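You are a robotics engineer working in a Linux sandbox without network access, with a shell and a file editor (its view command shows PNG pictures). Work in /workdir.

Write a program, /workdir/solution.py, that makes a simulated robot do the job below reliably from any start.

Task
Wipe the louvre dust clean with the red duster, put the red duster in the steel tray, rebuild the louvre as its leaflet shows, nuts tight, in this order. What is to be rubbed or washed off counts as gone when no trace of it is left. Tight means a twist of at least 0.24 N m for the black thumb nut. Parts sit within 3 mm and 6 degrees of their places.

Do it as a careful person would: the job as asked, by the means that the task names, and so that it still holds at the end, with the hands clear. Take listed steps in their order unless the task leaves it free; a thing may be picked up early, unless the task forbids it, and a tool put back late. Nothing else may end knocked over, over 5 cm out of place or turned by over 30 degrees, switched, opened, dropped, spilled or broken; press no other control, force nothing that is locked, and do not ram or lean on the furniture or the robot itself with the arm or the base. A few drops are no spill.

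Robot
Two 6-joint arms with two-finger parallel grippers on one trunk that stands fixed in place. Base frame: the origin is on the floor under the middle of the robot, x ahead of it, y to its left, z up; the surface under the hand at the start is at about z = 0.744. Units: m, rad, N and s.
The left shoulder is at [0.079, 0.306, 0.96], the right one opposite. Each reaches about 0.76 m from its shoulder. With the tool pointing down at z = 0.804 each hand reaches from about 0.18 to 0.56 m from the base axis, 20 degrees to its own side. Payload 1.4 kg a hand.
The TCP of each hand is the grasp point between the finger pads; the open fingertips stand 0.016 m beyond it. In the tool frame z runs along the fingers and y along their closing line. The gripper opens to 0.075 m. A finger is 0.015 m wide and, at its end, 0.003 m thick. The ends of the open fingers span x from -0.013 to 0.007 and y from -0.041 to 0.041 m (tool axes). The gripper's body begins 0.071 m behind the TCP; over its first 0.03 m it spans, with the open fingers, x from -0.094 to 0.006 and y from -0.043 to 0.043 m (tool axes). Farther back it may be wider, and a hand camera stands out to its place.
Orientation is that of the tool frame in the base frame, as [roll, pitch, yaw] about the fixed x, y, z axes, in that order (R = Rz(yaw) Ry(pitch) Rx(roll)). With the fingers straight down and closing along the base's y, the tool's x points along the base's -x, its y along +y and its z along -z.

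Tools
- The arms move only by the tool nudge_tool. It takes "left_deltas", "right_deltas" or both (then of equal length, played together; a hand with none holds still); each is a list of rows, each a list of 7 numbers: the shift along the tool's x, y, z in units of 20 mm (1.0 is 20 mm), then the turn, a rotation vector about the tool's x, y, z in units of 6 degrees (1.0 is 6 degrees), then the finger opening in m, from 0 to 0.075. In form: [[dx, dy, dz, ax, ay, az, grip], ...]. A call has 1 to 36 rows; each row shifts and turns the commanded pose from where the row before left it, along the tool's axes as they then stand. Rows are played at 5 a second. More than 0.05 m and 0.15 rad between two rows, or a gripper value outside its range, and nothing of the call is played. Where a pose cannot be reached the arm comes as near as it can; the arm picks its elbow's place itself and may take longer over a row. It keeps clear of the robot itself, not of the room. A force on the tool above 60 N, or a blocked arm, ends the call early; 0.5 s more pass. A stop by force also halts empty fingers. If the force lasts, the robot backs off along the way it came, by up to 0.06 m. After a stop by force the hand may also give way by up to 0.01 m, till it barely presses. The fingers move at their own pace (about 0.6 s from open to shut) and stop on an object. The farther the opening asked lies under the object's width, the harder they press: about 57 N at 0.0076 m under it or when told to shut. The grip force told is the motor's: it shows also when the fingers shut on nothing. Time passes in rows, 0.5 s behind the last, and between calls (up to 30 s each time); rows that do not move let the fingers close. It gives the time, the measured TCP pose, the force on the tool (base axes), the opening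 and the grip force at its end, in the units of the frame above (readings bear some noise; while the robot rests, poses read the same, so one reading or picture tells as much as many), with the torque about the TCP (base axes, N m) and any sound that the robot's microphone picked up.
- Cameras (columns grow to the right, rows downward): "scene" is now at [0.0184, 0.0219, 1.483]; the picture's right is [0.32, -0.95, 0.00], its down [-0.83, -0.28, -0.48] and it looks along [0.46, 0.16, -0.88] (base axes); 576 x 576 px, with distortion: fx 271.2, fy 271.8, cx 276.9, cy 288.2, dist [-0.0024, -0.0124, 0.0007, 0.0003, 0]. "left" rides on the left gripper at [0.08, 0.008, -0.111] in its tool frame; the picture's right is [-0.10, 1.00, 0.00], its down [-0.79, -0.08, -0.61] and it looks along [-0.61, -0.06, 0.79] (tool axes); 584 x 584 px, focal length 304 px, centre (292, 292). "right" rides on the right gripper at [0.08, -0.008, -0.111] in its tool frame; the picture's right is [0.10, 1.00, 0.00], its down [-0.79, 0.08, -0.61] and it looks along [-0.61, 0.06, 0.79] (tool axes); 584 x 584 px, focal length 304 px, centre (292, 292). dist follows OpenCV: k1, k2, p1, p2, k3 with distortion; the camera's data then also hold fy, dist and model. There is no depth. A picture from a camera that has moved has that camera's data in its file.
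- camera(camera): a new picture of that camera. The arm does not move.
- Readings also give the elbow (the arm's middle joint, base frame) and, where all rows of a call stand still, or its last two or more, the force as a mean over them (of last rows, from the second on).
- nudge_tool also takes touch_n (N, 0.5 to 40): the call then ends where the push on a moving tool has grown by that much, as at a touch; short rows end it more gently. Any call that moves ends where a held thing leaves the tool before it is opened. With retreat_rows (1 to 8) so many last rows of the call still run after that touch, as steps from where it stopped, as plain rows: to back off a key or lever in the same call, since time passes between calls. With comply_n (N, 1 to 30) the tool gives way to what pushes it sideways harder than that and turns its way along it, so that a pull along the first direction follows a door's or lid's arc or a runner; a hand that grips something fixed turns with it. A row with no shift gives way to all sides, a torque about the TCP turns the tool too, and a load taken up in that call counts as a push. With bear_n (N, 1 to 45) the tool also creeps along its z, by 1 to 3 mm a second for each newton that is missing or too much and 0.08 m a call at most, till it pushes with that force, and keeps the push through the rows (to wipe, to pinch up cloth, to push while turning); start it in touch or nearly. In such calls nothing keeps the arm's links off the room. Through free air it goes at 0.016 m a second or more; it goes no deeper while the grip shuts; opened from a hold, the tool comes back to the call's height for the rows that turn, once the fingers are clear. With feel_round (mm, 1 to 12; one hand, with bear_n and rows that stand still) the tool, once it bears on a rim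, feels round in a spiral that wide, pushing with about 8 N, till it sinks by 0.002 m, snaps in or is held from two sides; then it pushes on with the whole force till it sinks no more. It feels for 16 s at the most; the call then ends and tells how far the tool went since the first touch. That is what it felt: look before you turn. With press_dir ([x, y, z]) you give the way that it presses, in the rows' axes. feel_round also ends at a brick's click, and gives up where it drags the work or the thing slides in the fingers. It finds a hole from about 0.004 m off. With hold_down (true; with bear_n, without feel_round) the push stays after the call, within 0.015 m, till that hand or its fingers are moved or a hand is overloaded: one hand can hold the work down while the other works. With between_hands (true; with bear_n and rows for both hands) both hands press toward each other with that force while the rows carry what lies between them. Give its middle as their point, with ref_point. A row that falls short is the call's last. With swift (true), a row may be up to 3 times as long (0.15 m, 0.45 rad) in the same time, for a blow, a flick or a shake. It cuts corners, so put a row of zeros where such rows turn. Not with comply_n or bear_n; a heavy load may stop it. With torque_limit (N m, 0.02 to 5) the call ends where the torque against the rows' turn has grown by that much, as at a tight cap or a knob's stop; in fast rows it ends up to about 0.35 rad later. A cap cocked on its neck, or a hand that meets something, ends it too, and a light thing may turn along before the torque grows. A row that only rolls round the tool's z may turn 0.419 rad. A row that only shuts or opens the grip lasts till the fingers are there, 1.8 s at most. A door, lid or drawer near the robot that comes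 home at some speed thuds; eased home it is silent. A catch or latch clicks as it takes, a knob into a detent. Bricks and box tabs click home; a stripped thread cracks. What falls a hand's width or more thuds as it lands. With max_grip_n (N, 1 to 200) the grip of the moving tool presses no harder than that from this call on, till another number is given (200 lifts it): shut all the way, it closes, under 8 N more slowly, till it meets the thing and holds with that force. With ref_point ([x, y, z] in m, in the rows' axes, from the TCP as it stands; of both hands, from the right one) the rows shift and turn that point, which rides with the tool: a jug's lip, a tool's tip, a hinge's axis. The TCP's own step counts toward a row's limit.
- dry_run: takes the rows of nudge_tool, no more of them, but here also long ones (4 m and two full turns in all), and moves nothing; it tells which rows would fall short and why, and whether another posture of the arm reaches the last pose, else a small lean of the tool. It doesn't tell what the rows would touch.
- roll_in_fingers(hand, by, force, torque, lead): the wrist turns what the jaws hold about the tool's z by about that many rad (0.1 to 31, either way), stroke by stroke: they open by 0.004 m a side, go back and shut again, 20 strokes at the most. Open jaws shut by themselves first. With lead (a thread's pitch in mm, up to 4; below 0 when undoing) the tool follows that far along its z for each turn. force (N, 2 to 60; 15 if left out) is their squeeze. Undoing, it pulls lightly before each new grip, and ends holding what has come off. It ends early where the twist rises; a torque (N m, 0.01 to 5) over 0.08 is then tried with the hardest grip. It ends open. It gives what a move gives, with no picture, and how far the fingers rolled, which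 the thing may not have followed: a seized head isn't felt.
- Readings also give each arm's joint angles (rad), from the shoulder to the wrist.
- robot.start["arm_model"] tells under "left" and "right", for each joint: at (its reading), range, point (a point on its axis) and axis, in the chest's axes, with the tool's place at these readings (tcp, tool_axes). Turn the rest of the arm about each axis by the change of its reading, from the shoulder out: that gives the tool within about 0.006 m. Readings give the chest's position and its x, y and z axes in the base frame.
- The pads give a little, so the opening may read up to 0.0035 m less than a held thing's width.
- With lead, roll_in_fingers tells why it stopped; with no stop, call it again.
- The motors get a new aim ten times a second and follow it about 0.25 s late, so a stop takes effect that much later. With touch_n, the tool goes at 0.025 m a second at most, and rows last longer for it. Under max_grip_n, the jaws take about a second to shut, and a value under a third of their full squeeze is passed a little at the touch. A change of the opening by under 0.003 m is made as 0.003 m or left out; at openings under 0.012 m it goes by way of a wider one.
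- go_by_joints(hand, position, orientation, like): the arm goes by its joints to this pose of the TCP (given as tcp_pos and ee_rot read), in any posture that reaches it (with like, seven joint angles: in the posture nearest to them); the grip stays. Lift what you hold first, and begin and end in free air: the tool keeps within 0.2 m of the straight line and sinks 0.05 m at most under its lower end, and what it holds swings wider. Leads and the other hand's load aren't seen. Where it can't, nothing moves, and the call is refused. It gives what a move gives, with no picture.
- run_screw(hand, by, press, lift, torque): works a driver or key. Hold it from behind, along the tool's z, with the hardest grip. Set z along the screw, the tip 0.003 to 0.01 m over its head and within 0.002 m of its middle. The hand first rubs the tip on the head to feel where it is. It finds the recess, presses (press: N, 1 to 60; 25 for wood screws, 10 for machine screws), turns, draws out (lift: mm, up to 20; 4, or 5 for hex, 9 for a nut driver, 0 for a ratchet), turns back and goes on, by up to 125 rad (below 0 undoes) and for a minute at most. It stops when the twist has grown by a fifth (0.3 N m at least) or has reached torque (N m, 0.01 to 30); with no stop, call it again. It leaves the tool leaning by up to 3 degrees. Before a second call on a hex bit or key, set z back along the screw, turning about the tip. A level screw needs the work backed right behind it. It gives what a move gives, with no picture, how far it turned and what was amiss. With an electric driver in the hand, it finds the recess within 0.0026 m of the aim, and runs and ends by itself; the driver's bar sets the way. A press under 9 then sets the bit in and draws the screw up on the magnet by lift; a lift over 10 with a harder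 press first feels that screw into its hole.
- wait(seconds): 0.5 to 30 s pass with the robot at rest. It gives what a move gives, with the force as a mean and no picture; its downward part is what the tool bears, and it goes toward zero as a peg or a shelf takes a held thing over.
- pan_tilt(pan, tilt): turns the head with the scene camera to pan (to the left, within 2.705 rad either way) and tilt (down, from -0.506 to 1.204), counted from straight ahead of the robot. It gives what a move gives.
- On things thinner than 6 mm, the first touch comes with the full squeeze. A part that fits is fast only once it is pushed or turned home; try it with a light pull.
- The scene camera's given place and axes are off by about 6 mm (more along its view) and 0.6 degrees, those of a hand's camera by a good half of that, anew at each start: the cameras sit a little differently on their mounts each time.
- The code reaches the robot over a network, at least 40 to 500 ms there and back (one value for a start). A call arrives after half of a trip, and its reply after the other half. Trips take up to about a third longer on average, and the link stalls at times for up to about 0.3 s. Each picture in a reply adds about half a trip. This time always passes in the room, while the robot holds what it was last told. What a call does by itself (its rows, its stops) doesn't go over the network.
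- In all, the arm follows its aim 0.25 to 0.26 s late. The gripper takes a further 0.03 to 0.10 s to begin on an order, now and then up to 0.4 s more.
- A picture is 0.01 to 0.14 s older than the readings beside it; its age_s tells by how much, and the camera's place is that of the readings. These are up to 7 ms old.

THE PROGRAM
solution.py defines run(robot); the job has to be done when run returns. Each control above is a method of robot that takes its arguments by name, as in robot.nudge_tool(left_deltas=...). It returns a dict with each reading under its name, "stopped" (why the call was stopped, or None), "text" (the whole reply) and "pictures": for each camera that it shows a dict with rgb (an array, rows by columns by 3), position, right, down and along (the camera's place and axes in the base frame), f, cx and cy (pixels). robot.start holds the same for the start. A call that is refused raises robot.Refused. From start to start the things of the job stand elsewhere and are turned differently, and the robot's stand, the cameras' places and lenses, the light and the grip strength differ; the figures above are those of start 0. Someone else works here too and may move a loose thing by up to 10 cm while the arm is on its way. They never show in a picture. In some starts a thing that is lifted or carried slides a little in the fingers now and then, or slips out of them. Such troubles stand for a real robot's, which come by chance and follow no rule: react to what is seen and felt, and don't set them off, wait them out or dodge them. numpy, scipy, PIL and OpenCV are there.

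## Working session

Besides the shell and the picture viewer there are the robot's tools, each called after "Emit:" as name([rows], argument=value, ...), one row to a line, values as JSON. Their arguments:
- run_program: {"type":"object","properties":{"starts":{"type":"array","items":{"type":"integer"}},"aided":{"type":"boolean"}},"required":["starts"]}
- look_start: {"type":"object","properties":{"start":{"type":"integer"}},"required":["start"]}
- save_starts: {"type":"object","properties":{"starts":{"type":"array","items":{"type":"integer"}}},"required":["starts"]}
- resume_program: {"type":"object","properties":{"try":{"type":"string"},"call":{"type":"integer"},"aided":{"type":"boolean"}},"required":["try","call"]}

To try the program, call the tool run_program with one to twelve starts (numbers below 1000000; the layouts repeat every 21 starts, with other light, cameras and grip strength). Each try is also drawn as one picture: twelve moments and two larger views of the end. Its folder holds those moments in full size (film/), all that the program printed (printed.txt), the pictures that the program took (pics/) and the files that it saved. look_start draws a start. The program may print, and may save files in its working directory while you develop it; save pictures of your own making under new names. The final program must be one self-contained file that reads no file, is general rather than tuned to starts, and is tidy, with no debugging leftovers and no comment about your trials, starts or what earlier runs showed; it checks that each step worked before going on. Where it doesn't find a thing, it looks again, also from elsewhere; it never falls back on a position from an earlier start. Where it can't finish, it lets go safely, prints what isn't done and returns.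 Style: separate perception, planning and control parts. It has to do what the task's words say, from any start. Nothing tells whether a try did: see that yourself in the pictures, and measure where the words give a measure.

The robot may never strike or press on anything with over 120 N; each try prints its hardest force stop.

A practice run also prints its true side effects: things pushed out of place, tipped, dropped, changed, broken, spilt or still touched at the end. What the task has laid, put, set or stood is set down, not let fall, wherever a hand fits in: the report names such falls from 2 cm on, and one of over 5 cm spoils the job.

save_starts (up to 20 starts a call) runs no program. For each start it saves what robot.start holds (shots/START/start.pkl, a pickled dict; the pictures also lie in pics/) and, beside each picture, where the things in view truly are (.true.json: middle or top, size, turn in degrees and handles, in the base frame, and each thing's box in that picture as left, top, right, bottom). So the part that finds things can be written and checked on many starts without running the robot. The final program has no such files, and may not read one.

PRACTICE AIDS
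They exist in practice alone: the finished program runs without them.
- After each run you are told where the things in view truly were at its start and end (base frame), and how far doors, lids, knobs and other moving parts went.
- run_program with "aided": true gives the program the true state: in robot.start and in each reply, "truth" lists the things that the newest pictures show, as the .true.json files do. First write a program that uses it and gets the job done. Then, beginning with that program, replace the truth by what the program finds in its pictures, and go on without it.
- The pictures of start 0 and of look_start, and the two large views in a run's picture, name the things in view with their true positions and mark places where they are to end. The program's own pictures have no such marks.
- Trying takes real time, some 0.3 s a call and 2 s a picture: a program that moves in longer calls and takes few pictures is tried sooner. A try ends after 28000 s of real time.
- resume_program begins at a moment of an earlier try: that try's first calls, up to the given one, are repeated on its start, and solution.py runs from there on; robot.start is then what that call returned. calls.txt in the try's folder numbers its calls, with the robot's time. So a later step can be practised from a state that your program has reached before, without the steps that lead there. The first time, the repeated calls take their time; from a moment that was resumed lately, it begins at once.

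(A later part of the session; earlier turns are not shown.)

View /workdir/v/a.png

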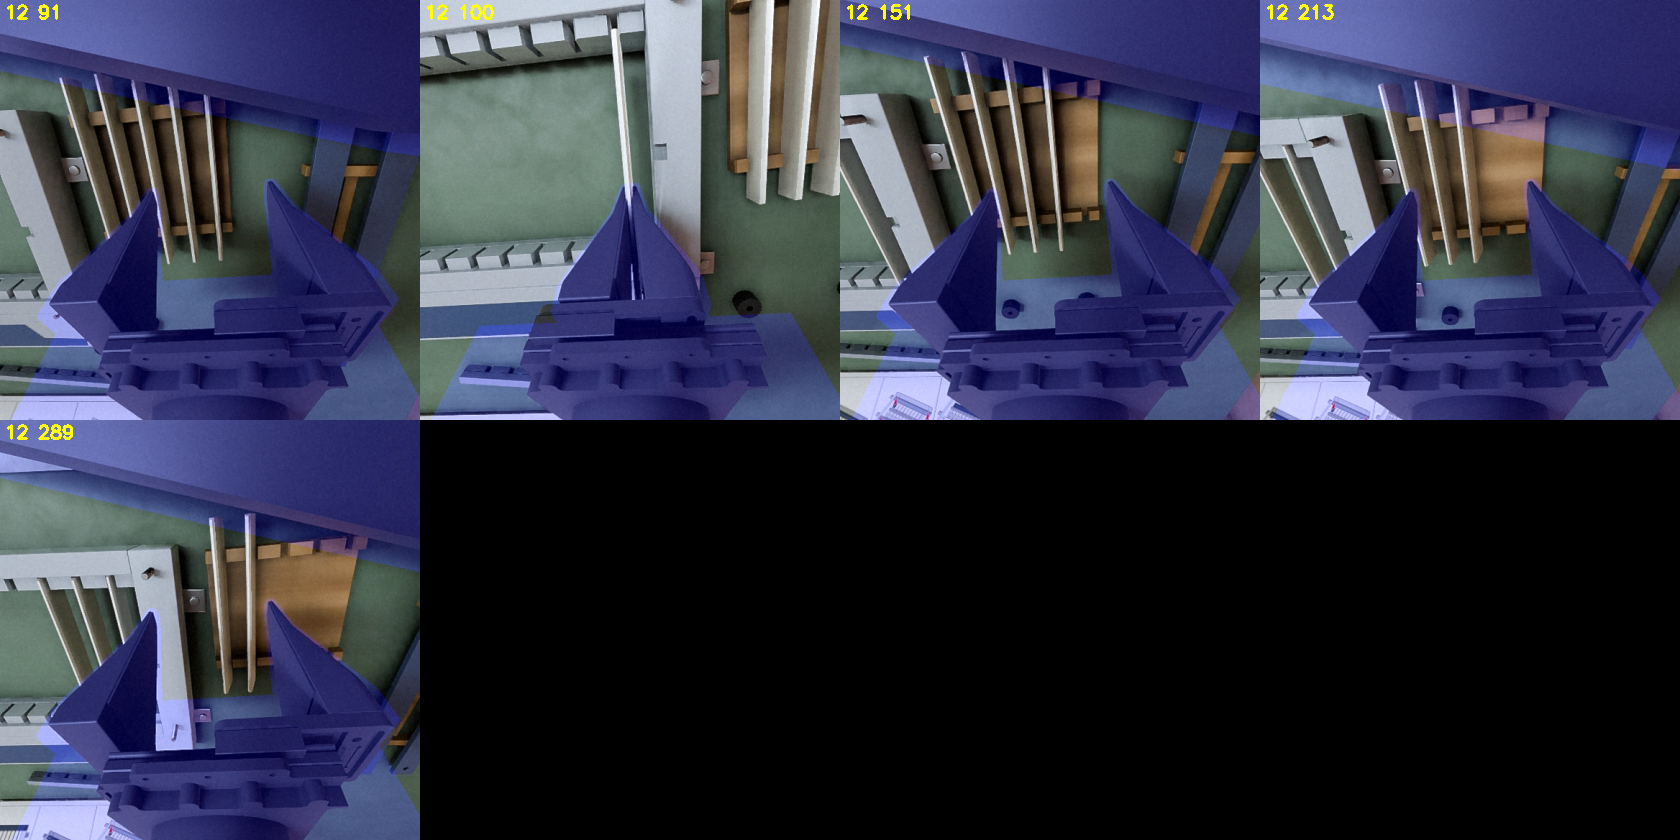

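```bash
cd /workdir && cat src/60_room.py src/65_grasps.py
```

```text
# ======================================================================================================
# Planning: what stands in the room, and how to keep clear of it
# ======================================================================================================


class Room:
    """All that a hand must not run into, as blocks."""

    BODY_MARGIN = 0.006
    WRIST_RADIUS = 0.045

    def __init__(self, base):
        self.platform = Box(base @ pose([0.036, 0, 0.882]), (0.24, 0.83, 0.05))
        self.table = np.array([-0.15, 0.3, -0.4, 0.4])
        self.leaflet, self.idle_arm, self.things, self.lost, self.bare_stands, self.held = [], [], [], [], [], None

    def all_of(self, part, fitted=False):
        return [thing for thing in self.things if thing.part is part and thing.fitted == fitted]

    def lose(self, thing):
        self.things = [other for other in self.things if other is not thing]
        self.lost.append(thing)

    def tall_blocks(self, without=()):
        """The leaflet, the robot itself, and the walls, which may begin right behind the table and to its left."""
        walls = [Box.between(-2, 2, self.table[3] + 0.01, 2, -1, 2), Box.between(self.table[1] + 0.01, 2, -2, 2, -1, 2)]
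        return walls + self.leaflet + [self.platform] + [block for block in self.idle_arm if block not in without]

    def blocks(self, without=()):
        return self.tall_blocks(without) + self.low_blocks(without)

    def low_blocks(self, without=()):
        loose = [thing.box() for thing in self.things if thing not in without and thing is not self.held]
        return FRAME_BLOCKS + STUD_BLOCKS + FRAME_FEET + loose + [box for _, box in self.bare_stands] + [box for thing in self.things for box in thing.stand]

    def all_but(self, part):
        """Blocks for all on the table that is known not to be a loose part of this kind."""
        others = [thing for thing in self.things if (thing.part is not part or thing.fitted or thing.astray) and thing.part is not DUSTER]
        stands = [box for thing in others if thing.part is not part for box in thing.stand]
        stands += [box for owner, box in self.bare_stands if owner is not part]
        return FRAME_BLOCKS + STUD_BLOCKS + FRAME_FEET + self.leaflet + stands + [thing.box(0.002) for thing in others]

    def area_round(self, point, reach):
        """The bounds of a square round a point, kept off the table's far and side edges."""
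        top = self.table + [0, -0.02, 0.02, -0.02]
        return np.clip(np.repeat(point[:2], 2) + reach * np.array([-1, 1, -1, 1]), np.repeat(top[::2], 2), np.repeat(top[1::2], 2))

    @staticmethod
    def distance(points, blocks, limit=0.07):
        """For each row of points, how near it comes to a block; nothing counts beyond the limit."""
        nearest = np.full(len(points), limit)
        middles = points.mean(1)
        sizes = norm(points - middles[:, None]).max(1)
        for block in blocks:
            near = block.distance(middles) < sizes + nearest
            if near.any():
                nearest[near] = np.minimum(nearest[near], block.distance(points[near]).min(1))
        return nearest

    def clearance(self, tools, opening, without=(), load=None, table=True):
        """How far the hand, and the points of a load in tool axes, stay from everything at each pose."""
        fingers, body = Hand.skin(opening)
        fingers, body = apply(tools, fingers if load is None else np.vstack([fingers, load])), apply(tools, body)
        blocks = self.blocks(without)
        wrist = apply(tools, [Kinematics.TOOL_TO_WRIST, (-0.044, 0, -0.24)])
        gaps = [self.distance(fingers, blocks), self.distance(body, blocks) - self.BODY_MARGIN,
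                self.distance(wrist, self.tall_blocks(without), 0.12) - self.WRIST_RADIUS, body[..., 2].min(1) - TABLE - self.BODY_MARGIN]
        return np.min(gaps + [fingers[..., 2].min(1) - TABLE] * table, 0)


def eased(count):
    return (1 - np.cos(np.pi * np.arange(1, count + 1) / count)) / 2


def route(room, calibration, start, goal, opening, load=None):
    """Joint angles from start to goal, arched as little as keeps the hand clear; and how clear it stays."""
    shares = np.linspace(0, 1, 41)
    straight = start + np.outer(shares, goal - start)
    arch = np.sin(np.pi * shares)[:, None] ** 0.8
    best = None
    for lift, draw in ((0, 0), (0.08, 0), (0.16, 0), (0.16, 0.12), (0.3, 0.1), (0.3, 0.3), (0.45, 0.15), (0.5, 0.45), (0.7, 0.5)):
        path = straight + arch * [0, -lift, draw, lift - draw, 0, 0]
        path = np.clip(path, Kinematics.LOW + 0.02, Kinematics.HIGH - 0.02)
        tools = calibration.tool(path)
        gaps = room.clearance(tools, opening, load=load)
        travel = np.r_[0, np.cumsum(norm(np.diff(place_of(tools), axis=0)))]
        wanted = np.minimum(0.025, np.minimum(gaps[0] + 0.15 * travel, gaps[-1] + 0.15 * (travel[-1] - travel)))
        lack = (wanted - gaps).max()
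        if best is None or lack < best[0] - 0.001:
            best = lack, path, gaps.min()
        if lack < 0.002:
            break
    return best[1:]


def parking_place(room, calibration):
    """The hand drawn in beside its shoulder, swung as far outward as the room allows."""
    kinematics = calibration.kinematics
    swings = kinematics.side * np.arange(90, -21, -10) * DEG
    tools = pose(kinematics.root + np.c_[0.24 * np.cos(swings), 0.24 * np.sin(swings), np.full(len(swings), 0.03)],
                 tool_axes(swings, 5 * DEG))
    joints = kinematics.inverse(tools)
    gaps = np.minimum.accumulate(room.clearance(calibration.tool(joints), Hand.OPEN)[::-1])[::-1]
    return joints[np.argmax(gaps >= min(0.04, gaps.max()))]


def viewpoint(room, calibration, now, points, yaw=None, nearest=0.13, gap=0.03, load=None):
    """Joint angles from which the camera sees the points steeply and large; and a cost, infinite if there are none."""
    points = np.atleast_2d(points)
    middle = points.mean(0)
    outward = middle - place_of(calibration.root)
    heading = np.arctan2(outward[1], outward[0])
    yaws, tilts, distances, leads = grid(heading + span(105, 15) * DEG, np.arange(0, 46, 9) * DEG,
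                                         nearest * 1.2 ** np.arange(7), np.array([8, 16, 24]) * DEG)
    axes = tool_axes(yaws, tilts)
    rays = (axes @ np.c_[-np.sin(leads), 0 * leads, np.cos(leads)][..., None])[..., 0]
    tools = pose(middle - rays * distances[:, None] - axes @ place_of(calibration.mount), axes)
    joints = calibration.rough_joints(tools)
    seen = apply(inv(tools @ calibration.mount), points)
    seen = seen[..., :2] / np.maximum(seen[..., 2:], 1e-3)
    eyes = place_of(tools @ calibration.mount)[:, None]
    hidden = np.any([block.hides(points, eyes) for block in [*FRAME_CORE, room.platform.grown(0.015)]], 0)
    missed = (hidden | (np.abs(seen[..., 0]) > 0.88) | (seen[..., 1] < -0.88) | (seen[..., 1] > -0.17)).mean(1)
    costs = 1.5 * (tilts + leads) ** 2 + 1.5 * np.log(distances / nearest) + 8 * missed + 0.15 * norm(joints - now)
    costs += 0.2 * np.abs(yaws - heading) if yaw is None else np.abs(wrap(yaws - yaw))
    costs[(calibration.kinematics.slack(joints) < 0.08) | (norm(place_of(tools)[:, :2] - place_of(calibration.root)[:2]) < 0.17)] = np.inf
    for batch in np.array_split(np.argsort(costs)[:np.isfinite(costs).sum()], 12):
        clear = batch[room.clearance(tools[batch], Hand.OPEN, load=load) > gap] if len(batch) else batch
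        if len(clear):
            return joints[clear[0]], costs[clear[0]]
    return None, np.inf


# ======================================================================================================
# Planning: how to hold a part
# ======================================================================================================


class Grip:
    """How one kind of part may be held: how far from its middle, with how much room, how hard, at what roll and depth.

    The hand may roll aside to reach farther: a little for a part that goes straight to its seat, more for one that
    is only put down elsewhere. A tall part then squares up between the pads, a wide one stays as it lies.
    """

    PAD = np.array([-0.5, 0, 11]) * MM
    TILTS = np.arange(-20, 41, 5) * DEG

    def __init__(self, part, offsets, room, force, ways, rough_ways=(), turns=2):
        self.part, self.force, self.depth = part, force, ways[0][1] * MM
        self.ways, self.rough_ways = (sorted({(side * roll * DEG, depth * MM) for roll, depth in pairs for side in (-1, 1)})
                                      for pairs in (ways, [*ways, *rough_ways]))
        self.opening, self.squares_up = part.size[1] + room * MM, part.size[2] > part.size[1]
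        self.turns = pose(rotation=rot_about(2, np.arange(turns) * 2 * np.pi / turns))
        self.tips = np.vstack(Hand.fingers(Hand.FINGER_BLOCKS[0], part.size[1]))
        self.offsets, self.tilts = grid(np.array(offsets) * MM, self.TILTS)
        self.costs = 2 * (self.tilts - 8 * DEG) ** 2 + 4 * np.maximum(-self.tilts, 0) + np.abs(self.offsets - self.offsets[0]) / 0.04

    def between_pads(self, place, opening):
        """The part's pose in tool axes once the pads have shut on it. The opening tells how far it has squared up."""
        width, height = self.part.size[1:]
        along, roll = place[:3, 0] * [1, 0, 1] / np.hypot(place[0, 0], place[2, 0]), place[1, 2]
        if self.squares_up:
            roll = np.sign(roll) * np.clip((opening - width) / (0.8 * height), 0, abs(roll))
        up = np.sign(place[1, 1]) * np.cross(along, (0, 1, 0)) * np.sqrt(1 - roll ** 2) + (0, roll, 0)
        return pose([place[0, 3], roll * height / 2, place[2, 3]], np.c_[along, np.cross(up, along), up])

    def holds(self, roll=0.0, depth=None):
        """The tool's poses in the part's axes."""
        axes = tool_axes(0.0, self.tilts, roll)
        position = np.outer(self.offsets, [-1, 0, 0]) - axes @ self.PAD
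        position[:, 2] = -(depth or self.depth) - (axes @ self.tips.T)[:, 2].min(1)
        return pose(position, axes)


GRIPS = {grip.part: grip for grip in (
    Grip(VANE, offsets=(28, 15, 0, -15, -30), room=18, force=200, ways=[(0, 21)]),
    Grip(BAR, offsets=(70, 98, 42, 122), room=15, force=200, ways=[(0, 13), (9, 13), (18, 14)], rough_ways=[(27, 14), (36, 14)]),
    Grip(STRIP, offsets=(72, 44, 14, 126, 140), room=14, force=200, ways=[(0, 9), (5, 11)], rough_ways=[(0, 5), (11, 13), (17, 16)]),
    Grip(NUT, offsets=(0,), room=12, force=35, ways=[(0, 11)], turns=24))}
HOVER = 0.06


def hand_costs(room, calibration, tools, opening, without, hover=HOVER):
    """How awkward it is to come down to each tool pose; infinite where it cannot be done."""
    flat, without = tools.reshape(-1, 4, 4), [*without, *room.idle_arm]
    joints = calibration.rough_joints(np.stack([flat, raised(flat, hover)]))
    slack = calibration.kinematics.slack(joints).min(0)
    reached = (slack > 0.03) & (norm(place_of(flat)[:, :2] - place_of(calibration.root)[:2]) > 0.16)
    costs = np.where(reached, 1.5 * soft(-slack, -0.25, 0) ** 2 + 0.2 * joints[0, :, 5] ** 2, np.inf)
    if reached.any():
        gaps = np.min([room.clearance(raised(flat[reached], height), opening, without, table=False)
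                       for height in (0, 0.015, hover)], 0)
        costs[reached] += np.where(gaps > 0.0005, 3 * soft(-gaps, -0.007, 0) ** 2, np.inf)
    return costs.reshape(tools.shape[:-2])


class Grasp:
    """The best way for one arm to take a thing so that it can be set down at one of the goals."""

    def __init__(self, room, arm, thing, goals, rough=False):
        self.arm, self.thing, self.grip, self.cost = arm, thing, GRIPS[thing.part], np.inf
        grip = self.grip
        goals = (np.array(goals)[:, None] @ grip.turns).reshape(-1, 4, 4)
        for roll, depth in grip.rough_ways if rough else grip.ways:
            holds, overhang = grip.holds(roll, depth), max(depth - thing.part.size[2], 0)
            ends = raised(goals[:, None] @ (grip.holds() if grip.squares_up else holds), max(0.003, overhang + 0.0015))
            starts = (thing.place @ grip.turns)[:, None] @ holds
            here = hand_costs(room, arm.calibration, starts, grip.opening, [thing])
            here[apply(starts, grip.tips)[..., 2].min(-1) < TABLE - 0.002] = np.inf
            there = hand_costs(room, arm.calibration, ends, thing.part.size[1] + 0.008, [thing])
            costs = here.min(0) + there.min(0) + grip.costs + 8 * abs(roll) + 3 * (depth < grip.depth)
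            best = costs.argmin()
            if costs[best] < self.cost:
                self.cost, self.hold, self.overhang = costs[best], holds[best], overhang
                self.turn, self.goal = grip.turns[here[:, best].argmin()], goals[there[:, best].argmin()]

    @property
    def tool(self):
        return self.thing.place @ self.turn @ self.hold


def best_grasp(room, arms, things, goals, rough=False):
    """The cheapest grasp of any of the things, with a preference for the arm that is at work."""
    return min((Grasp(room, arm, thing, goals, rough) for arm in arms for thing in things),
               key=lambda grasp: grasp.cost + 0.8 * grasp.arm.parked)


def free_spots(room, calibrations, room_needed, without=(), most=4):
    """A few bare places on the table, well apart from each other and as handy as can be for all these arms."""
    points = np.stack(grid(np.arange(-0.08, 0.31, 0.02), span(0.54, 0.02), [TABLE]), -1)
    blocks = room.leaflet + room.low_blocks(without) + [Box.between(-0.1, 0.1, -0.15, 0.15, TABLE, 0)]
    points = points[room.distance(points[:, None], blocks, 1.0) > room_needed]
    costs = np.max([np.abs(norm((points - place_of(calibration.root))[:, :2]) - 0.38) for calibration in calibrations], 0)
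    spots = []
    for point in points[np.argsort(costs + 0.3 * norm(points))]:
        if len(spots) < most and all(norm(point - spot) > 0.06 for spot in spots):
            spots.append(point)
    return spots


def stopovers(room, arms, part, goals):
    """Places where a part can be put down on its way, and from which a hand gets it to one of the goals."""
    if part is NUT:
        spots = np.array([(-0.129, v, TABLE) for v in (-0.06, 0, 0.06)])
        spots = [*spots[room.distance(spots[:, None], room.low_blocks()) > 0.025]]
        places = [pose(spot + NUT.size[2] * UP) for spot in spots + free_spots(room, [arm.calibration for arm in arms], 0.035, most=6)]
    else:
        shifts = {STRIP: (0, -0.042, 0.042), BAR: (0,)}.get(part, ())
        places = [flat_pose(u, v, part.size[2], np.pi / 2) for u in (-0.04, 0.04) for v in shifts]
    return [place for place in places if np.isfinite(best_grasp(room, arms, [Thing(part, place, astray=True)], goals).cost)]


def heading_to(calibration, point):
    outward = point - place_of(calibration.root)
    return np.arctan2(outward[1], outward[0])


def within_reach(calibration, tool):
    """The pose, drawn toward the shoulder as far as it takes to reach it."""
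    inward = -rot_about(2, heading_to(calibration, place_of(tool)))[:, 0]
    tools = shifted(tool, np.outer(np.arange(0, 0.2, 0.005), inward))
    return tools[np.argmax(calibration.kinematics.slack(calibration.rough_joints(tools)) > 0.03)]


def lookout(room, calibration, tool, shifts, steeply=False):
    """The first pose, of those shifted (ahead, aside, up) from a tool pose, that the open hand can take."""
    aside = np.cross(UP, np.cross(tool[:3, 1], UP))
    rights = (np.arcsin(-tool[2, 0]) - 8 * DEG) * np.array([1, 0.5, 0] if steeply else [0])
    tools = np.vstack([shifted(tool @ pose(rotation=rot_about(1, right)), np.array(shifts) * MM @ [np.cross(aside, UP), aside, UP])
                       for right in rights])
    fine = calibration.kinematics.slack(calibration.rough_joints(tools)) > 0.03
    fine &= room.clearance(tools, Hand.OPEN) > 0.012
    in_sight = ~room.platform.grown(0.015).hides(place_of(tool), place_of(tools @ calibration.mount))
    return tools[np.argmax(fine * (1 + in_sight))] if fine.any() else within_reach(calibration, raised(tool, HOVER))


class Turning:
    """The longest stroke in which an arm can turn a nut that sits on its stud."""

    OPENING = 0.04

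    def __init__(self, room, arm, nut):
        self.arm, self.place, self.cost = arm, pose(place_of(nut.place)), np.inf
        yaws = heading_to(arm.calibration, place_of(nut.place)) + span(110, 5) * DEG
        holds = raised(GRIPS[NUT].holds(), 0.0015)
        tools = (self.place @ flat_pose(0, 0, 0, yaws))[:, None] @ holds
        free = hand_costs(room, arm.calibration, tools, self.OPENING, [nut] + room.all_of(STRIP, fitted=True)) < 3
        for hold, tilt, column in zip(holds, Grip.TILTS, free.T):
            stroke = yaws[largest_patch(column)]
            stroke = stroke[np.abs(stroke - np.median(stroke)) < 85 * DEG] if len(stroke) else stroke
            cost = 3 / np.ptp(stroke) + 3 * tilt ** 2 + (tilt < 0) if len(stroke) > 6 else np.inf
            if cost < self.cost:
                self.cost, self.hold, self.first, self.last = cost, hold, stroke[-1], stroke[0]

    def tools(self, yaws):
        return self.place @ flat_pose(0, 0, 0, yaws) @ self.hold


def on_fingertips(points, axes):
    return pose(points - axes @ [0, 0, Hand.TIP], axes)


class Pinch:
    """The best way for an arm to pinch up the duster, as near its middle as it can."""

    OPENING = 0.05

    def __init__(self, room, arm, cloth):
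        middle, heading = place_of(cloth.place), heading_to(arm.calibration, place_of(cloth.place))
        inner = cloth.points[cloth.hem_distances >= min(0.018, 0.7 * cloth.hem_distances.max())]
        aims = middle - np.outer(np.arange(0, 0.061, 0.015), rot_about(2, heading)[:, 0])
        spots = inner[norm(inner[:, None, :2] - aims[:, :2]).argmin(0)] * [1, 1, 0] + (TABLE + 0.002) * UP
        index, yaws, tilts = grid(range(len(spots)), heading + span(45, 15) * DEG, np.arange(0, 45, 4) * DEG)
        tools = on_fingertips(spots[index], tool_axes(yaws, tilts))
        under = [tray for tray in room.all_of(TRAY) if norm(place_of(tray.place) - middle) < 0.08]
        costs = hand_costs(room, arm.calibration, tools, self.OPENING, room.all_of(DUSTER) + under)
        costs += 2 * tilts ** 2 + (norm((spots[index] - middle)[:, :2]) / 0.03) ** 2
        self.arm, self.cloth, self.tool, self.cost = arm, cloth, tools[costs.argmin()], costs.min()


def leaning(room, arm, points, without=()):
    """The tool axes with which the shut fingertips get best to all these points, and their cost."""
    points = np.array(points)
    farthest = points[norm(points - place_of(arm.calibration.root)).argmax()]
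    yaws, tilts, spins = grid(heading_to(arm.calibration, farthest) + span(20, 20) * DEG, np.arange(0, 66, 5) * DEG, span(90, 45) * DEG)
    axes = tool_axes(yaws, tilts) @ rot_about(2, spins)
    without = [*without, *room.all_of(DUSTER), *room.all_of(TRAY)]
    costs = hand_costs(room, arm.calibration, on_fingertips(points[:, None], axes), 0.01, without)
    costs = costs.max(0) + 2 * tilts ** 2 + 0.3 * spins ** 2
    return axes[costs.argmin()], costs.min()


def is_free_way(room, thing, way):
    """Whether a nut or the duster can be slid this way over the table."""
    path = np.r_[place_of(thing.place)[:2], TABLE + 0.006] + np.outer(np.linspace(0, 1, 12), way)
    gaps, needed = room.distance(path[:, None], room.blocks([thing])), 0.015 if thing.part is NUT else 0.05
    return gaps.min() >= min(gaps[0] - 0.001, needed) and gaps[-1] > needed + 0.003


class Drag:
    """How an arm can hook its shut fingers behind a nut, or into the duster, and draw it to where it is handy."""

    def __init__(self, room, arm, thing, is_handy, beyonds=(0.026, 0.02, 0.015)):
        self.arm, self.thing, self.cost = arm, thing, np.inf
        middle = np.r_[place_of(thing.place)[:2], TABLE + (0.007 if thing.part is NUT else 0.001)]
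        turns, leans, spins, beyonds = grid(span(90, 15) * DEG, np.arange(0, 66, 4) * DEG, span(90, 45) * DEG, beyonds)
        yaws = heading_to(arm.calibration, middle) + turns
        inward, axes = -rot_about(2, yaws)[:, :, 0], tool_axes(yaws, leans) @ rot_about(2, spins)
        tools = on_fingertips(middle - inward * beyonds[:, None], axes) @ pose([0.003, 0, 0])
        costs = hand_costs(room, arm.calibration, tools, 0, [thing], hover=0.02)
        costs += leans ** 2 + 0.5 * turns ** 2 + 2 * np.cos(spins) ** 2 - 200 * beyonds
        options = []
        for turn, length in itertools.product(np.unique(turns), (0.035, 0.06, 0.09, 0.13, 0.17)):
            way = length * inward[turns == turn][0]
            best = np.flatnonzero((turns == turn) & np.isfinite(costs))
            if len(best) and is_free_way(room, thing, way):
                ends = costs[best] + hand_costs(room, arm.calibration, shifted(tools[best], way), 0, [thing], hover=0.02)
                options.append((ends.min() + 10 * length, tools[best[ends.argmin()]], way))
        for cost, tool, way in sorted(options, key=lambda option: option[0]):
            if np.isfinite(cost) and is_handy(thing.moved(0.8 * way)):
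                self.cost, self.tool, self.way = cost, tool, way * min(1, 0.07 / norm(way))
                break


def best_drag(room, arms, things, is_handy):
    return min((Drag(room, arm, thing, is_handy) for arm in arms for thing in things), key=lambda drag: drag.cost)


def is_out_of_reach(room, arms, nut):
    nearest = min(norm((place_of(nut.place) - place_of(arm.calibration.root))[:2]) for arm in arms)
    return nearest > 0.66 and all(np.isinf(Drag(room, arm, nut, lambda _: True, beyonds=[0.026]).cost) for arm in arms)


def rake_strokes(room, nut, is_handy):
    """Poses for a trim strip that slants down to the table behind a nut, each with the way that draws the nut to hand."""
    strokes, blocks = [], room.blocks([nut] + room.all_of(STRIP))
    for turn in rot_about(2, span(90, 15) * DEG):
        ways = [way for way in np.outer(np.arange(0.06, 0.23, 0.04), -turn[:, 0]) if is_free_way(room, nut, way)]
        way = next((way for way in ways if is_handy(nut.moved(0.8 * way))), None)
        for pitch in () if way is None else np.array([19, 24, 30]) * DEG:
            end = np.r_[place_of(nut.place)[:2], TABLE] + (0.024 + NUT.size[2] / np.tan(pitch)) * turn[:, 0]
            place = pose(end, turn @ rot_about(1, pitch)) @ pose(STRIP.size * [-0.5, 0, 1])
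            if room.distance(apply(shifted(place, np.outer([0, 0.5, 1], way)), STRIP.skin()), blocks).min() > 0.004:
                strokes.append((place, way - 0.012 * turn[:, 0]))
    return strokes
```

```bash
cd /workdir && ./lg 032_start112 952 1150 2>&1 | cut -c1-210 | grep -v stroke | head -70
```

```text
952  seen [0.1 0.3]
952 sits True ['true' ([88 148.3 12.0] 0)]
952 == fitting and tightening nut 2 t 1955.9 real 2446
955 stock nut(196151) nut(17586) [1 1 0 0 1 2]
955 grasp left 0.34 [191.5 152.3 -16.4] yaw -15.0 tilt 20.0 roll 0.0 -> [85.4 -144.8 25.1] yaw -60.0 tilt 20.0 roll 0.0 |[0 1 0.2] 3.5
959 fingers 0.0228 33.9
964 held True fit 31/31/44 [0 0 0 1.2 -0.2 0] ['true' ([88 148.3 12.0] 0)] mine [89.2 -146.2 37.2 -59.6]
967  poise [-0.1 0.1 0.2 0.1] |[-0.1 -0.1 9.7] 7.4
968 comb 4.0 |[-0.2 -0.4 9.8] 2.7 |[0.1 -0.5 1.3] -0.4 |[-0.2 0.5 -0.5] -0.4 |[-1.2 -1.7 -0.2] -0.1
974 caught False
974 in False nut [0.9 -2 14.6]
974 TROUBLE the thumb nut does not go into its seat |[-1.2 1.7 -3.4] -1.8
979 held True fit 31/31/44 [0 -0.2 0 0.2 -0.1 0.2] ['true' ([88 148.3 12.0] 0)] mine [83.2 -150.4 40.5 -60.6]
985  poise [-0.2 -0.9 0.2 -2] |[0.3 -2.5 9.2] 7.4
986 comb 4.0 |[-0.4 -0.3 3.8] 1.4
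989 in True nut [-0.1 0.4 7.7] |[-0.8 0.2 4.7] 0.5
998  seen [-0.1 0.3]
998 sits True ['true' ([88 148.3 12.0] 0)] |[0.2 -0.8 1.2] 2.0
1031 driven True right 160 .0 tilt 5.0 roll 0.0 3 3 3 8 7 7 5 7 7 7 3 7 9 18 -2 T34 18 -6 T58
1037  seen [0 0.4]
1037 sits True ['true' ([88 148.3 12.0] 0)]
1037 == fitting and tightening nut 3 t 2168.6 real 2611
1041 stock nut(17586) nut(173168) [1 1 0 0 1 2]
1041 grasp left 0.33 [174.6 86.2 -15.9] yaw -0.0 tilt -0.0 roll 0.0 -> [-87.8 148.9 26] yaw -60.0 tilt -0.0 roll 0.0 |[-0.7 -0.3 1.3] 0.5
1045 fingers 0.0224 32.6
1050 held True fit 28/29/44 [0 0 0 1.4 -0.1 -0.1] ['true' ([88 148.3 12.0] 0)] mine [-87.8 148.7 37.9 -59.9]
1054  poise [0 -0.1 -0.1 0] |[0.4 -0.1 0.7] 3.1
1055 in True nut [0.3 0.3 4.7] |[0.3 -0.4 2.2] 2.9
1064  seen [-0.2 0.8]
1064 sits True ['true' ([88 148.3 12.0] 0)] |[-1.2 0.8 -1] 1.2
1095 driven True left 120 0 tilt -0.0 roll 0.0 5 2 6 7 3 5 2 6 3 4 7 4 6 5 6 4 8 17 -2 T49
1101  seen [0.1 0.4]
1101 sits True ['true' ([88 148.3 12.0] 0)]
1101 == fitting and tightening nut 4 t 2340.6 real 2738
1104 stock nut(173167) [1 1 0 0 1 1]
1104 grasp left 0.28 [171.4 167 -15.7] yaw 0.0 tilt 5.0 roll 0.0 -> [-87.5 -147 25.8] yaw -90.0 tilt 5.0 roll 0.0 |[0.2 0.2 0.6] 1.2
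1108  MOVED nut [174 161] by [-1 2 0] 90
1108 fingers 0.0129 33.7
1113 held True fit 9/15/44 [0 0.1 0 1.2 0 -0.1] ['true' ([-83.7 -145.2 43.0] 90)] mine [-86 -149.9 39.1 -89.7]
1116  poise [0.1 -0.4 -0.1 -0.1] |[-1.3 0.4 8.6] 6.0
1117 comb 4.0 |[-1.3 2.8 5.7] 1.4 |[-2.2 4.4 1.6] 1.7 |[5.1 5.7 -0.5] 0.7 |[-0.3 -1 4.7] -0.3
1123 caught False
1123 in False nut [1 -0.3 15.4]
1123 TROUBLE the thumb nut does not go into its seat |[0.1 0.7 -2.9] -0.7
1128 held True fit 11/15/44 [0 0.1 0 0.2 0 -0.2] ['true' ([-89.6 -143.8 40.0] 90)] mine [-88.3 -147.8 36.3 -90.4]
1133  poise [0.1 -0.3 -0.9 0.5] |[0.2 0.4 8.6] 5.4
1134 comb 4.0 |[-2 3.5 3.7] 2.2
1137 in False nut [-9.3 -0.9 7.6]
1137 TROUBLE the thumb nut does not go into its seat |[-0.4 1.9 -5.7] -1.5
1142 held True fit 11/15/44 [0 0.1 0 0.2 0 -0.2] ['true' ([194.3 41.1 -3.0] 90)] mine [199.4 37.7 -8.1 -30.3] |[-2.7 0.6 0.6] 1.6
1149 stock nut(19444) [1 1 0 0 1 1]
1149 grasp left 0.23 [192.4 44.8 -15.6] yaw -30.0 tilt 10.0 roll 0.0 -> [-87.5 -146.1 25.5] yaw -90.0 tilt 10.0 roll 0.0
```

```bash
cd /workdir && ./lg 032_start111 732 870 2>&1 | cut -c1-210 | grep -v stroke | head -50; ./lg 032_start110 533 740 2>&1 | cut -c1-210 | head -70
```

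```text
732  seen [0.1 0.1]
732 sits True ['true' ([-85.6 150.3 12.0] 0)]
732 == fitting and tightening nut 4 t 1716.2 real 1947
734 stock nut(131-226) [1 1 0 0 0 1]
736 stock [1 1 0 0 0 0]
738 stock nut(124-226) [1 1 0 0 0 1]
741 stock nut(133-224) [1 1 0 0 0 1]
741 grasp right 0.25 [130.5 -224.4 -16.5] yaw 15.0 tilt 10.0 roll 0.0 -> [-89.6 -149.7 25.5] yaw 30.0 tilt 10.0 roll 0.0 |[-1.3 -0.8 -1.4] 3.6
745 fingers 0.0127 30.2
750 held True fit 8/14/44 [0 0.1 0 0.9 0.1 -0.1] ['true' ([86.5 -146.5 12.0] 0)] mine [-87.6 -148.1 35.5 30.1]
756  poise [0 0.9 0.5 1.5] |[1.9 1.1 7.9] 12.2
757 comb 4.0 |[-0.5 -0.7 7] 8.9 |[-0.4 -0.6 0.6] -1.3 |[-3.2 3.7 0] 1.1 |[0 -0.7 0.4] 0.0
763 caught False
763 in False nut [-0.5 -0.7 12.4]
763 TROUBLE the thumb nut does not go into its seat |[-1.7 -0.3 -0.4] -2.2
768 held True fit 11/13/44 [0 0.1 0 0.7 0 -0.2] ['true' ([86.5 -146.5 12.0] 0)] mine [-87.1 -148.7 37.4 30]
772  poise [0 -0.6 -0.6 -1.2] |[0.3 0.5 7.7] 9.6
773 comb 4.0 |[-0.4 -1.9 5.8] 5.9 |[-0.2 -0.5 1.3] -0.1 |[-2.3 1.8 0.4] 0.9 |[0.5 -1.3 2.3] -1.7
779 caught False
779 in False nut [-0.2 -1.5 13.1]
779 TROUBLE the thumb nut does not go into its seat |[-0.9 -0.4 1] -1.1
784 held True fit 10/14/44 [0 0.1 0 -0.2 0 -0.2] ['true' ([-85.6 150.3 12.0] 0)] mine [-128.7 58.5 -5.4 75] |[0.2 -1 0.5] 0.5
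788 ROUTE GAP 2.6
791 stock nut(-13354) [1 1 0 0 0 1]
791 grasp right 0.67 [-131.3 53.2 -16.1] yaw 150.0 tilt 5.0 roll 0.0 -> [-88.8 -149.2 25.8] yaw 30.0 tilt 5.0 roll 0.0 |[-1.7 -0.4 -0.6] 2.7
795 fingers 0.0216 30.2
802 held UNSEEN fit 17/30/44 [0 0.1 0 -3.2 0 -0.3] ['true' ([86.5 -146.5 12.0] 0)] mine [-89 -148.4 45.3 30.1]
804  poise [0.2 -0.2 -0.3 -0.6] |[-1.3 0 9.2] 11.0
805 comb 4.0 |[1.9 -0.1 8.9] 10.8 |[-0.1 -1.9 -0.4] 1.6 |[-1.9 0.6 -0.3] 0.2 |[0.3 -0.7 -0.3] -0.4
811 caught False
811 in False nut [0 -0.7 13.6]
811 TROUBLE the thumb nut does not go into its seat |[-1.7 -0.6 0.3] -2.1
816 held True fit 18/30/44 [0 0.1 0 -3 0.1 -0.3] ['true' ([86.5 -146.5 12.0] 0)] mine [-90.6 -150.8 38.2 29.8]
818  poise [-0.1 0.5 0 -0.1] |[1 -0.3 9.1] 10.3
819 comb 4.0 |[0.7 0.3 8.9] 9.9 |[0 0.6 0.3] -1.5 |[-4.9 2.8 -0.3] -0.2 |[-1.4 -0.5 -0.2] -0.1
825 caught False
825 in False nut [-1.5 0.4 13.7]
825 TROUBLE the thumb nut does not go into its seat |[-1.2 -0.3 -0.2] -1.4
830 held True fit 18/30/44 [0 0.1 0 0 0 -0.2] ['true' ([-85.6 150.3 12.0] 0)] mine [-129.1 58.4 -4 149.9] |[-1.3 -3.3 1.3] 3.9
837 stock nut(-12754) nut(-11775) [1 1 0 0 0 2]
840 stock [1 1 0 0 0 1]
842 stock [1 1 0 0 0 1]
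842 TROUBLE the thumb nut is not where it was seen
848  seen False
854 HUNT thumb nut [-87.5 -148.5 19 0] False ['true' ([86.5 -146.5 12.0] 0)]
854  seen False
854 sits False ['true' ([86.5 -146.5 12.0] 0)]
860 HUNT thumb nut [-127.1 54 -22.9 -0] (array([-126.9 55.7 -23  -0]) array([0. 0. 1])) ['true' ([-85.6 150.3 12.0] 0)]
860 ROUTE GAP -16.5

533 PRINT Not begun: bringing the nuts within reach fitting trim strip 1 fitting trim strip 2 fit
533 SKIPPED
533 == bringing the nuts within reach t 1213.1 real 1620
533 == fitting trim strip 1 t 1213.1 real 1620
536 stock strip(37421) strip(51478) [1 1 2 0 0 5]
536 grasp left 3.34 [-35.6 439 -6.1] yaw -13.6 tilt 10.0 roll 0.0 -> [87.5 -74.4 14.5] yaw 90.0 tilt 10.0 roll 0.0 |[-0.6 -0.3 1] 1.7
540 fingers 0.0281 54.2
545 held True fit 76/94/220 [0 -0.1 0 0 0 -0.3] ['true' ([86 0.8 28.0] 1)] mine [85.9 -0.2 31.6 90.2]
550  poise [0 -0.5 -0.4 -0.8] |[1.2 -1.3 8] 3.5
551 comb 4.0 |[0.6 -0.6 0.1] -0.4
554 in True rip [3.1 -2 8.5] |[2 2.2 8.7] 9.1
556  SLID strip [-1 -2 3] tilt 3 h 15
563 swung False fit 61/99/220 [0 -3.2 -0.1 0.9 -1.1 0.4]
563 TROUBLE the trim strip does not go into its seat |[-0.4 0.2 -0.6] -2.6
568 held True fit 84/95/220 [0 -0.2 0 0 0 -0.2] ['true' ([86 0.8 33.0] 2)] mine [86.3 0.2 31.9 90.1]
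570  SLID strip [20 14 -30] tilt 3 h 37
571  LOST trim strip 0.0 [87 -1 36]
571 INJECTED DROP trim strip
571 TROUBLE the left arm stopped: held thing left
572 fingers 0.0119 0.1 |[-0.6 0.4 -0.5] -0.8
579  seen [2.6 8.3]
585 HUNT trim strip [87.5 0 6 90] (array([73.2 19.4 13  -86.5]) array([0.05 -0.09 1])) ['true' ([73.2 19.5 9.0] 3)]
585  seen [1.7 4.3]
585 sits False ['true' ([73.2 19.5 9.0] 3)]
591 HUNT trim strip [86.1 -0.3 0 90] False ['true' ([73.2 19.5 9.0] 3)]
594 grasp left 2.2 [77 -50.3 25.3] yaw 93.5 tilt -3.0 roll -0.1 -> [86.5 -72.5 14.5] yaw 90.0 tilt -0.0 roll -5.0 |[-0.9 -0.6 1.8] 2.6
598 fingers 0.0281 53.8
603 held True fit 67/78/220 [0 0 0 0 0.1 -0.2] ['true' ([85.5 -1.2 30.0] 6)] mine [85.2 -2.7 31.3 90.2]
608  poise [0 0.1 -0.3 -0.7] |[-0.2 0.3 -0.5] -0.5
609 in True rip [0.4 0.3 7.9] |[0.3 -0.1 9.8] 7.8
618 swung False fit 45/81/220 [0.1 -4.2 0.1 -1.7 -0.9 0.6]
618 TROUBLE the trim strip does not go into its seat |[-1.6 0.3 -1] -2.8
623 held True fit 65/79/220 [0 0 0 0 0.1 -0.1] ['true' ([87.2 1.5 33.0] 6)] mine [86.5 -0.1 33.1 90]
627  poise [-0.1 -0.1 0.2 -0.3] |[0.3 0.3 -0.2] 1.5
628 in True rip [0.3 -0.1 8.3] |[0.2 0.4 9.3] 8.2
637 swung False fit 46/82/220 [0.1 -4.2 0 -1.6 -0.8 0.5]
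637 TROUBLE the trim strip does not go into its seat |[-1.6 0.1 -0.7] -1.2
642 held True fit 65/80/220 [0 0.1 0 0 0 0.1] ['true' ([-41.6 42.7 27.0] 6)] mine [-42 40.5 27.2 89.5] |[-1.3 -0.9 0.3] 2.0
645  SLID strip [3 -1 -3] tilt 0 h 6
652 grasp left 4.04 [-42 -31.6 15.3] yaw 90.2 tilt -5.2 roll -5.0 -> [86.5 -71.5 14.5] yaw 90.0 tilt -5.0 roll -5.0 |[-0.6 0.2 4.1] 8.9 |[-0.6 0 4.1] 9.4
657 fingers 0.0284 54.1
662 held True fit 57/70/208 [0 -0.1 0 0 0 0] ['true' ([87.4 2.5 33.0] 0)] mine [87.1 1.2 34.8 90.2]
664  SLID strip [-3 2 0] tilt 4 h 56
665  poise [0.1 -0.4 0.6 -0.2] |[0.4 0.7 0.4] 1.0
666 in True rip [0.6 -0.4 9.1] |[0 0.6 8.9] 6.5
675 swung False fit 30/70/208 [0 -3.7 0 -0.9 -1.1 0.4]
675 TROUBLE the trim strip does not go into its seat |[-1.1 0.3 -1.7] -1.1
680 held True fit 57/70/208 [0 0 0 0 0 -0.1] ['true' ([87.2 1.5 33.0] 0)] mine [86.6 -0.2 33.5 90.2]
683  poise [0 -0.3 0 -0.1] |[-0.5 0.6 -0.9] 1.3
684 in True rip [0.7 0.6 7.6] |[0.6 0.4 8.5] 6.5
693 swung False fit 30/72/208 [0 -3.5 0.1 -1.2 -1.1 0.5]
693 TROUBLE the trim strip does not go into its seat |[-1.6 0 -1] -1.5
698 held True fit 44/63/208 [0 0.2 0 0.1 0 -0] ['true' ([-41.6 42.7 26.0] 1)] mine [-41.6 40.8 26.5 89.9] |[-0.8 0.1 -0.3] 0.8
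701  SLID strip [2 -1 -2] tilt 0 h 6
705 grasp left 4.89 [-40.6 -97.6 15.5] yaw 90.5 tilt -0.1 roll -0.0 -> [87.5 -140.5 15] yaw 90.0 tilt -0.0 roll 0.0 |[-0.9 -0.5 -0.2] 0.8
709 fingers 0.0281 54.3
714 held True fit 39/44/220 [0 0 0 0.1 -0.1 0] ['true' ([87.2 1.5 33.0] 0)] mine [85.9 1.1 35 90.3]
716  poise [0.1 0.3 0.1 -0.3] |[-0.2 0.4 -0] 0.0
717 in True rip [0.4 0.2 8.5]
718  SLID strip [-2 1 8] tilt 4 h 10 |[0.9 1.3 5] 6.0
720 swung True fit 35/53/220 [0 -0.9 -0.6 1.6 -0.4 1.2]
728  seen False
734 HUNT trim strip [87.5 0 6 90] (array([89.8 0.1 17.3 89.6]) array([0.04 0.12 0.99])) ['true' ([88.9 0 14.0] 4)]
734  seen [-1.8 9.4]
734 sits False ['true' ([88.9 0 14.0] 4)]
734 TROUBLE the trim strip is not seen down in its seat
734 SKIPPED the trim strip is not seen down in its seat
734 PRINT Not done: fitting trim strip 1 as the trim strip is not seen down in its seat.
734 == finish t 1583.7 real 1950
```

```bash
cd /workdir && ./lg 032_start105 838 925 2>&1 | cut -c1-210 | head -40; ./lg 032_start112 443 560 2>&1 | cut -c1-210 | head -40; cd dev; python t29.py 420 4 032_start105 845,847,849,851,853,855,864,866 2>&1 | tail -2
```

```text
838  seen [0.2 0.4]
838 sits True ['true' ([-86.6 149 12.0] 0)]
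838 == fitting and tightening nut 4 t 1859.0 real 1767
840 stock [1 1 0 0 0 0]
842 stock [1 1 0 0 0 0]
844 stock nut(192-57) [1 1 0 0 0 1]
847 stock [1 1 0 0 0 0]
849 stock [1 1 0 0 0 0]
849 TROUBLE the thumb nut is not where it was seen
855 HUNT thumb nut [191.6 -56.7 -22.6 -0] False ['true' ([88.6 -146.4 12.0] 0)]
857 stock [1 1 0 0 0 0]
859 stock [1 1 0 0 0 0]
861 stock nut(191-56) [1 1 0 0 0 1]
864 stock [1 1 0 0 0 0]
866 stock [1 1 0 0 0 0]
866 TROUBLE the thumb nut is not where it was seen
872 HUNT thumb nut [191.5 -56.4 -22.6 -0] False ['true' ([88.6 -146.4 12.0] 0)]
874 stock [1 1 0 0 0 0]
876 stock [1 1 0 0 0 0]
878 stock nut(191-57) [1 1 0 0 0 1]
881 stock [1 1 0 0 0 0]
883 stock [1 1 0 0 0 0]
883 TROUBLE the thumb nut is not where it was seen
889 HUNT thumb nut [191.3 -56.6 -22.6 -0] False ['true' ([88.6 -146.4 12.0] 0)]
891 stock [1 1 0 0 0 0]
893 stock [1 1 0 0 0 0]
895 stock nut(191-56) [1 1 0 0 0 1]
898 stock [1 1 0 0 0 0]
900 stock [1 1 0 0 0 0]
900 TROUBLE the thumb nut is not where it was seen
906 HUNT thumb nut [191.2 -56.3 -22.7 -0] (array([143.1 -17.3 13.3 0]) array([-0. -0. 1])) ['true' ([88.6 -146.4 12.0] 0)]
909 grasp left 2.01 [141.4 -18.1 19.2] yaw -0.0 tilt 10.0 roll -0.0 -> [-89.6 -147.3 25.5] yaw -30.0 tilt 10.0 roll 0.0 |[-1.4 -0.5 1.9] 0.0
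913 fingers 0.0228 33.8
918 held True fit 29/31/44 [0 0 0 -0.3 -0.2 -0.1] ['true' ([88.6 -146.4 12.0] 0)] mine [-88.4 -146.8 37 -29.9]
920  poise [0 -0.1 0.3 -0.7] |[-0.2 0.5 1.6] 2.8
921 in True nut [-0.5 0.3 5.6] |[0 0.7 3.1] 4.4

443  seen [0.1 2]
443 sits True ['true' ([2.2 -111.9 -14.0] 1)]
443 == fitting the tie bar t 689.3 real 1097
447 stock bar(25732) [1 1 2 0 1 5]
447 grasp left 0.47 [266.3 103.6 -14.3] yaw -97.3 tilt 10.0 roll 0.0 -> [0 72.4 12.5] yaw -90.0 tilt 10.0 roll 0.0 |[-1.4 1.1 -3.2] 2.9 |[-0.3 0.1 1.8] -0.3
452 fingers 0.0091 57.3
454  MOVED bar [260 28] by [-7 -7 -0] 0
455  LOST tie bar 0.0 [233 13 41]
455 INJECTED DROP tie bar
455 TROUBLE the left arm stopped: held thing left
456 fingers 0.0122 0.1 |[-1 0.3 -3.7] -0.9
463 HUNT tie bar [233 13.4 0 -96.4] (array([249.8 26.8 -19.7 81.6]) array([0  -0.04 1])) ['true' ([249.6 27.1 -29.0] 0)]
466 grasp left 0.43 [260.7 97.3 -14.8] yaw -98.2 tilt 10.2 roll 2.6 -> [0 72.4 12.5] yaw -90.0 tilt 10.0 roll 0.0 |[-1.9 1.3 -0.9] 0.8
470  MOVED bar [253 21] by [-2 0 1] 1
470 fingers 0.0091 56.9
475 held True fit 25/49/164 [-0.1 0 0 0 0 -0.1] ['true' ([-0.9 19.2 16.0] 2)] mine [-2.8 19.3 16 -89.8]
485  poise [0.3 0 1.1 1.1] |[0.7 -1.3 6.5] 6.8
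486 comb 4.0
488  SLID bar [2 -1 3] tilt 2 h 3 |[-0.1 -0.3 5.2] 5.1
489 in True bar [-0.1 2.2 2.4] |[1.5 -0.2 6.6] 7.8
500  seen [1.8 5.8]
506 HUNT tie bar [0 0 8 90] (array([2.4 -1.4 12.3 -89.2]) array([0.02 0.02 1])) ['true' ([3.5 -1.3 4.0] 1)]
506  seen [0.9 4.1]
506 sits False ['true' ([3.5 -1.3 4.0] 1)]
506 TROUBLE the tie bar is not seen down in its seat
512  seen [1 5.1]
518 HUNT tie bar [0 0 8 90] (array([2.4 -1.3 12.4 -89.2]) array([0.02 0.02 1])) ['true' ([3.5 -1.3 4.0] 1)]
518  seen [1.9 4.4]
518 sits False ['true' ([3.5 -1.3 4.0] 1)]
521 grasp left 0.2 [1.1 71.9 15.9] yaw -88.9 tilt 11.4 roll 1.3 -> [0 72.4 12.5] yaw -90.0 tilt 10.0 roll 0.0 |[-0.8 1.3 -1.3] 1.5
525 fingers 0.0091 57.0
530 held True fit 29/48/164 [-0.1 -0.1 0 0.5 -0.2 0] ['true' ([-1.6 16.3 16.0] 1)] mine [-2.7 14.8 17.2 -90]
535  poise [0.1 -0.1 -0.2 1] |[0.8 -3 7] 5.9
536 comb 4.0
538  SLID bar [2 -1 3] tilt 2 h 3 |[-0.7 -0.7 5.3] 6.5
539 in True bar [-0.3 1.8 2.8] |[0.4 -0.6 5.9] 10.0 |[1.3 -1.7 6.2] 8.9
552  seen [1.5 5.5]
558 HUNT tie bar [0 0 8 90] (array([2.4 -0.5 12.4 -89.2]) array([0.03 0.02 1])) ['true' ([2.8 -0.1 4.0] 1)]
558  seen [1.9 4.4]
```

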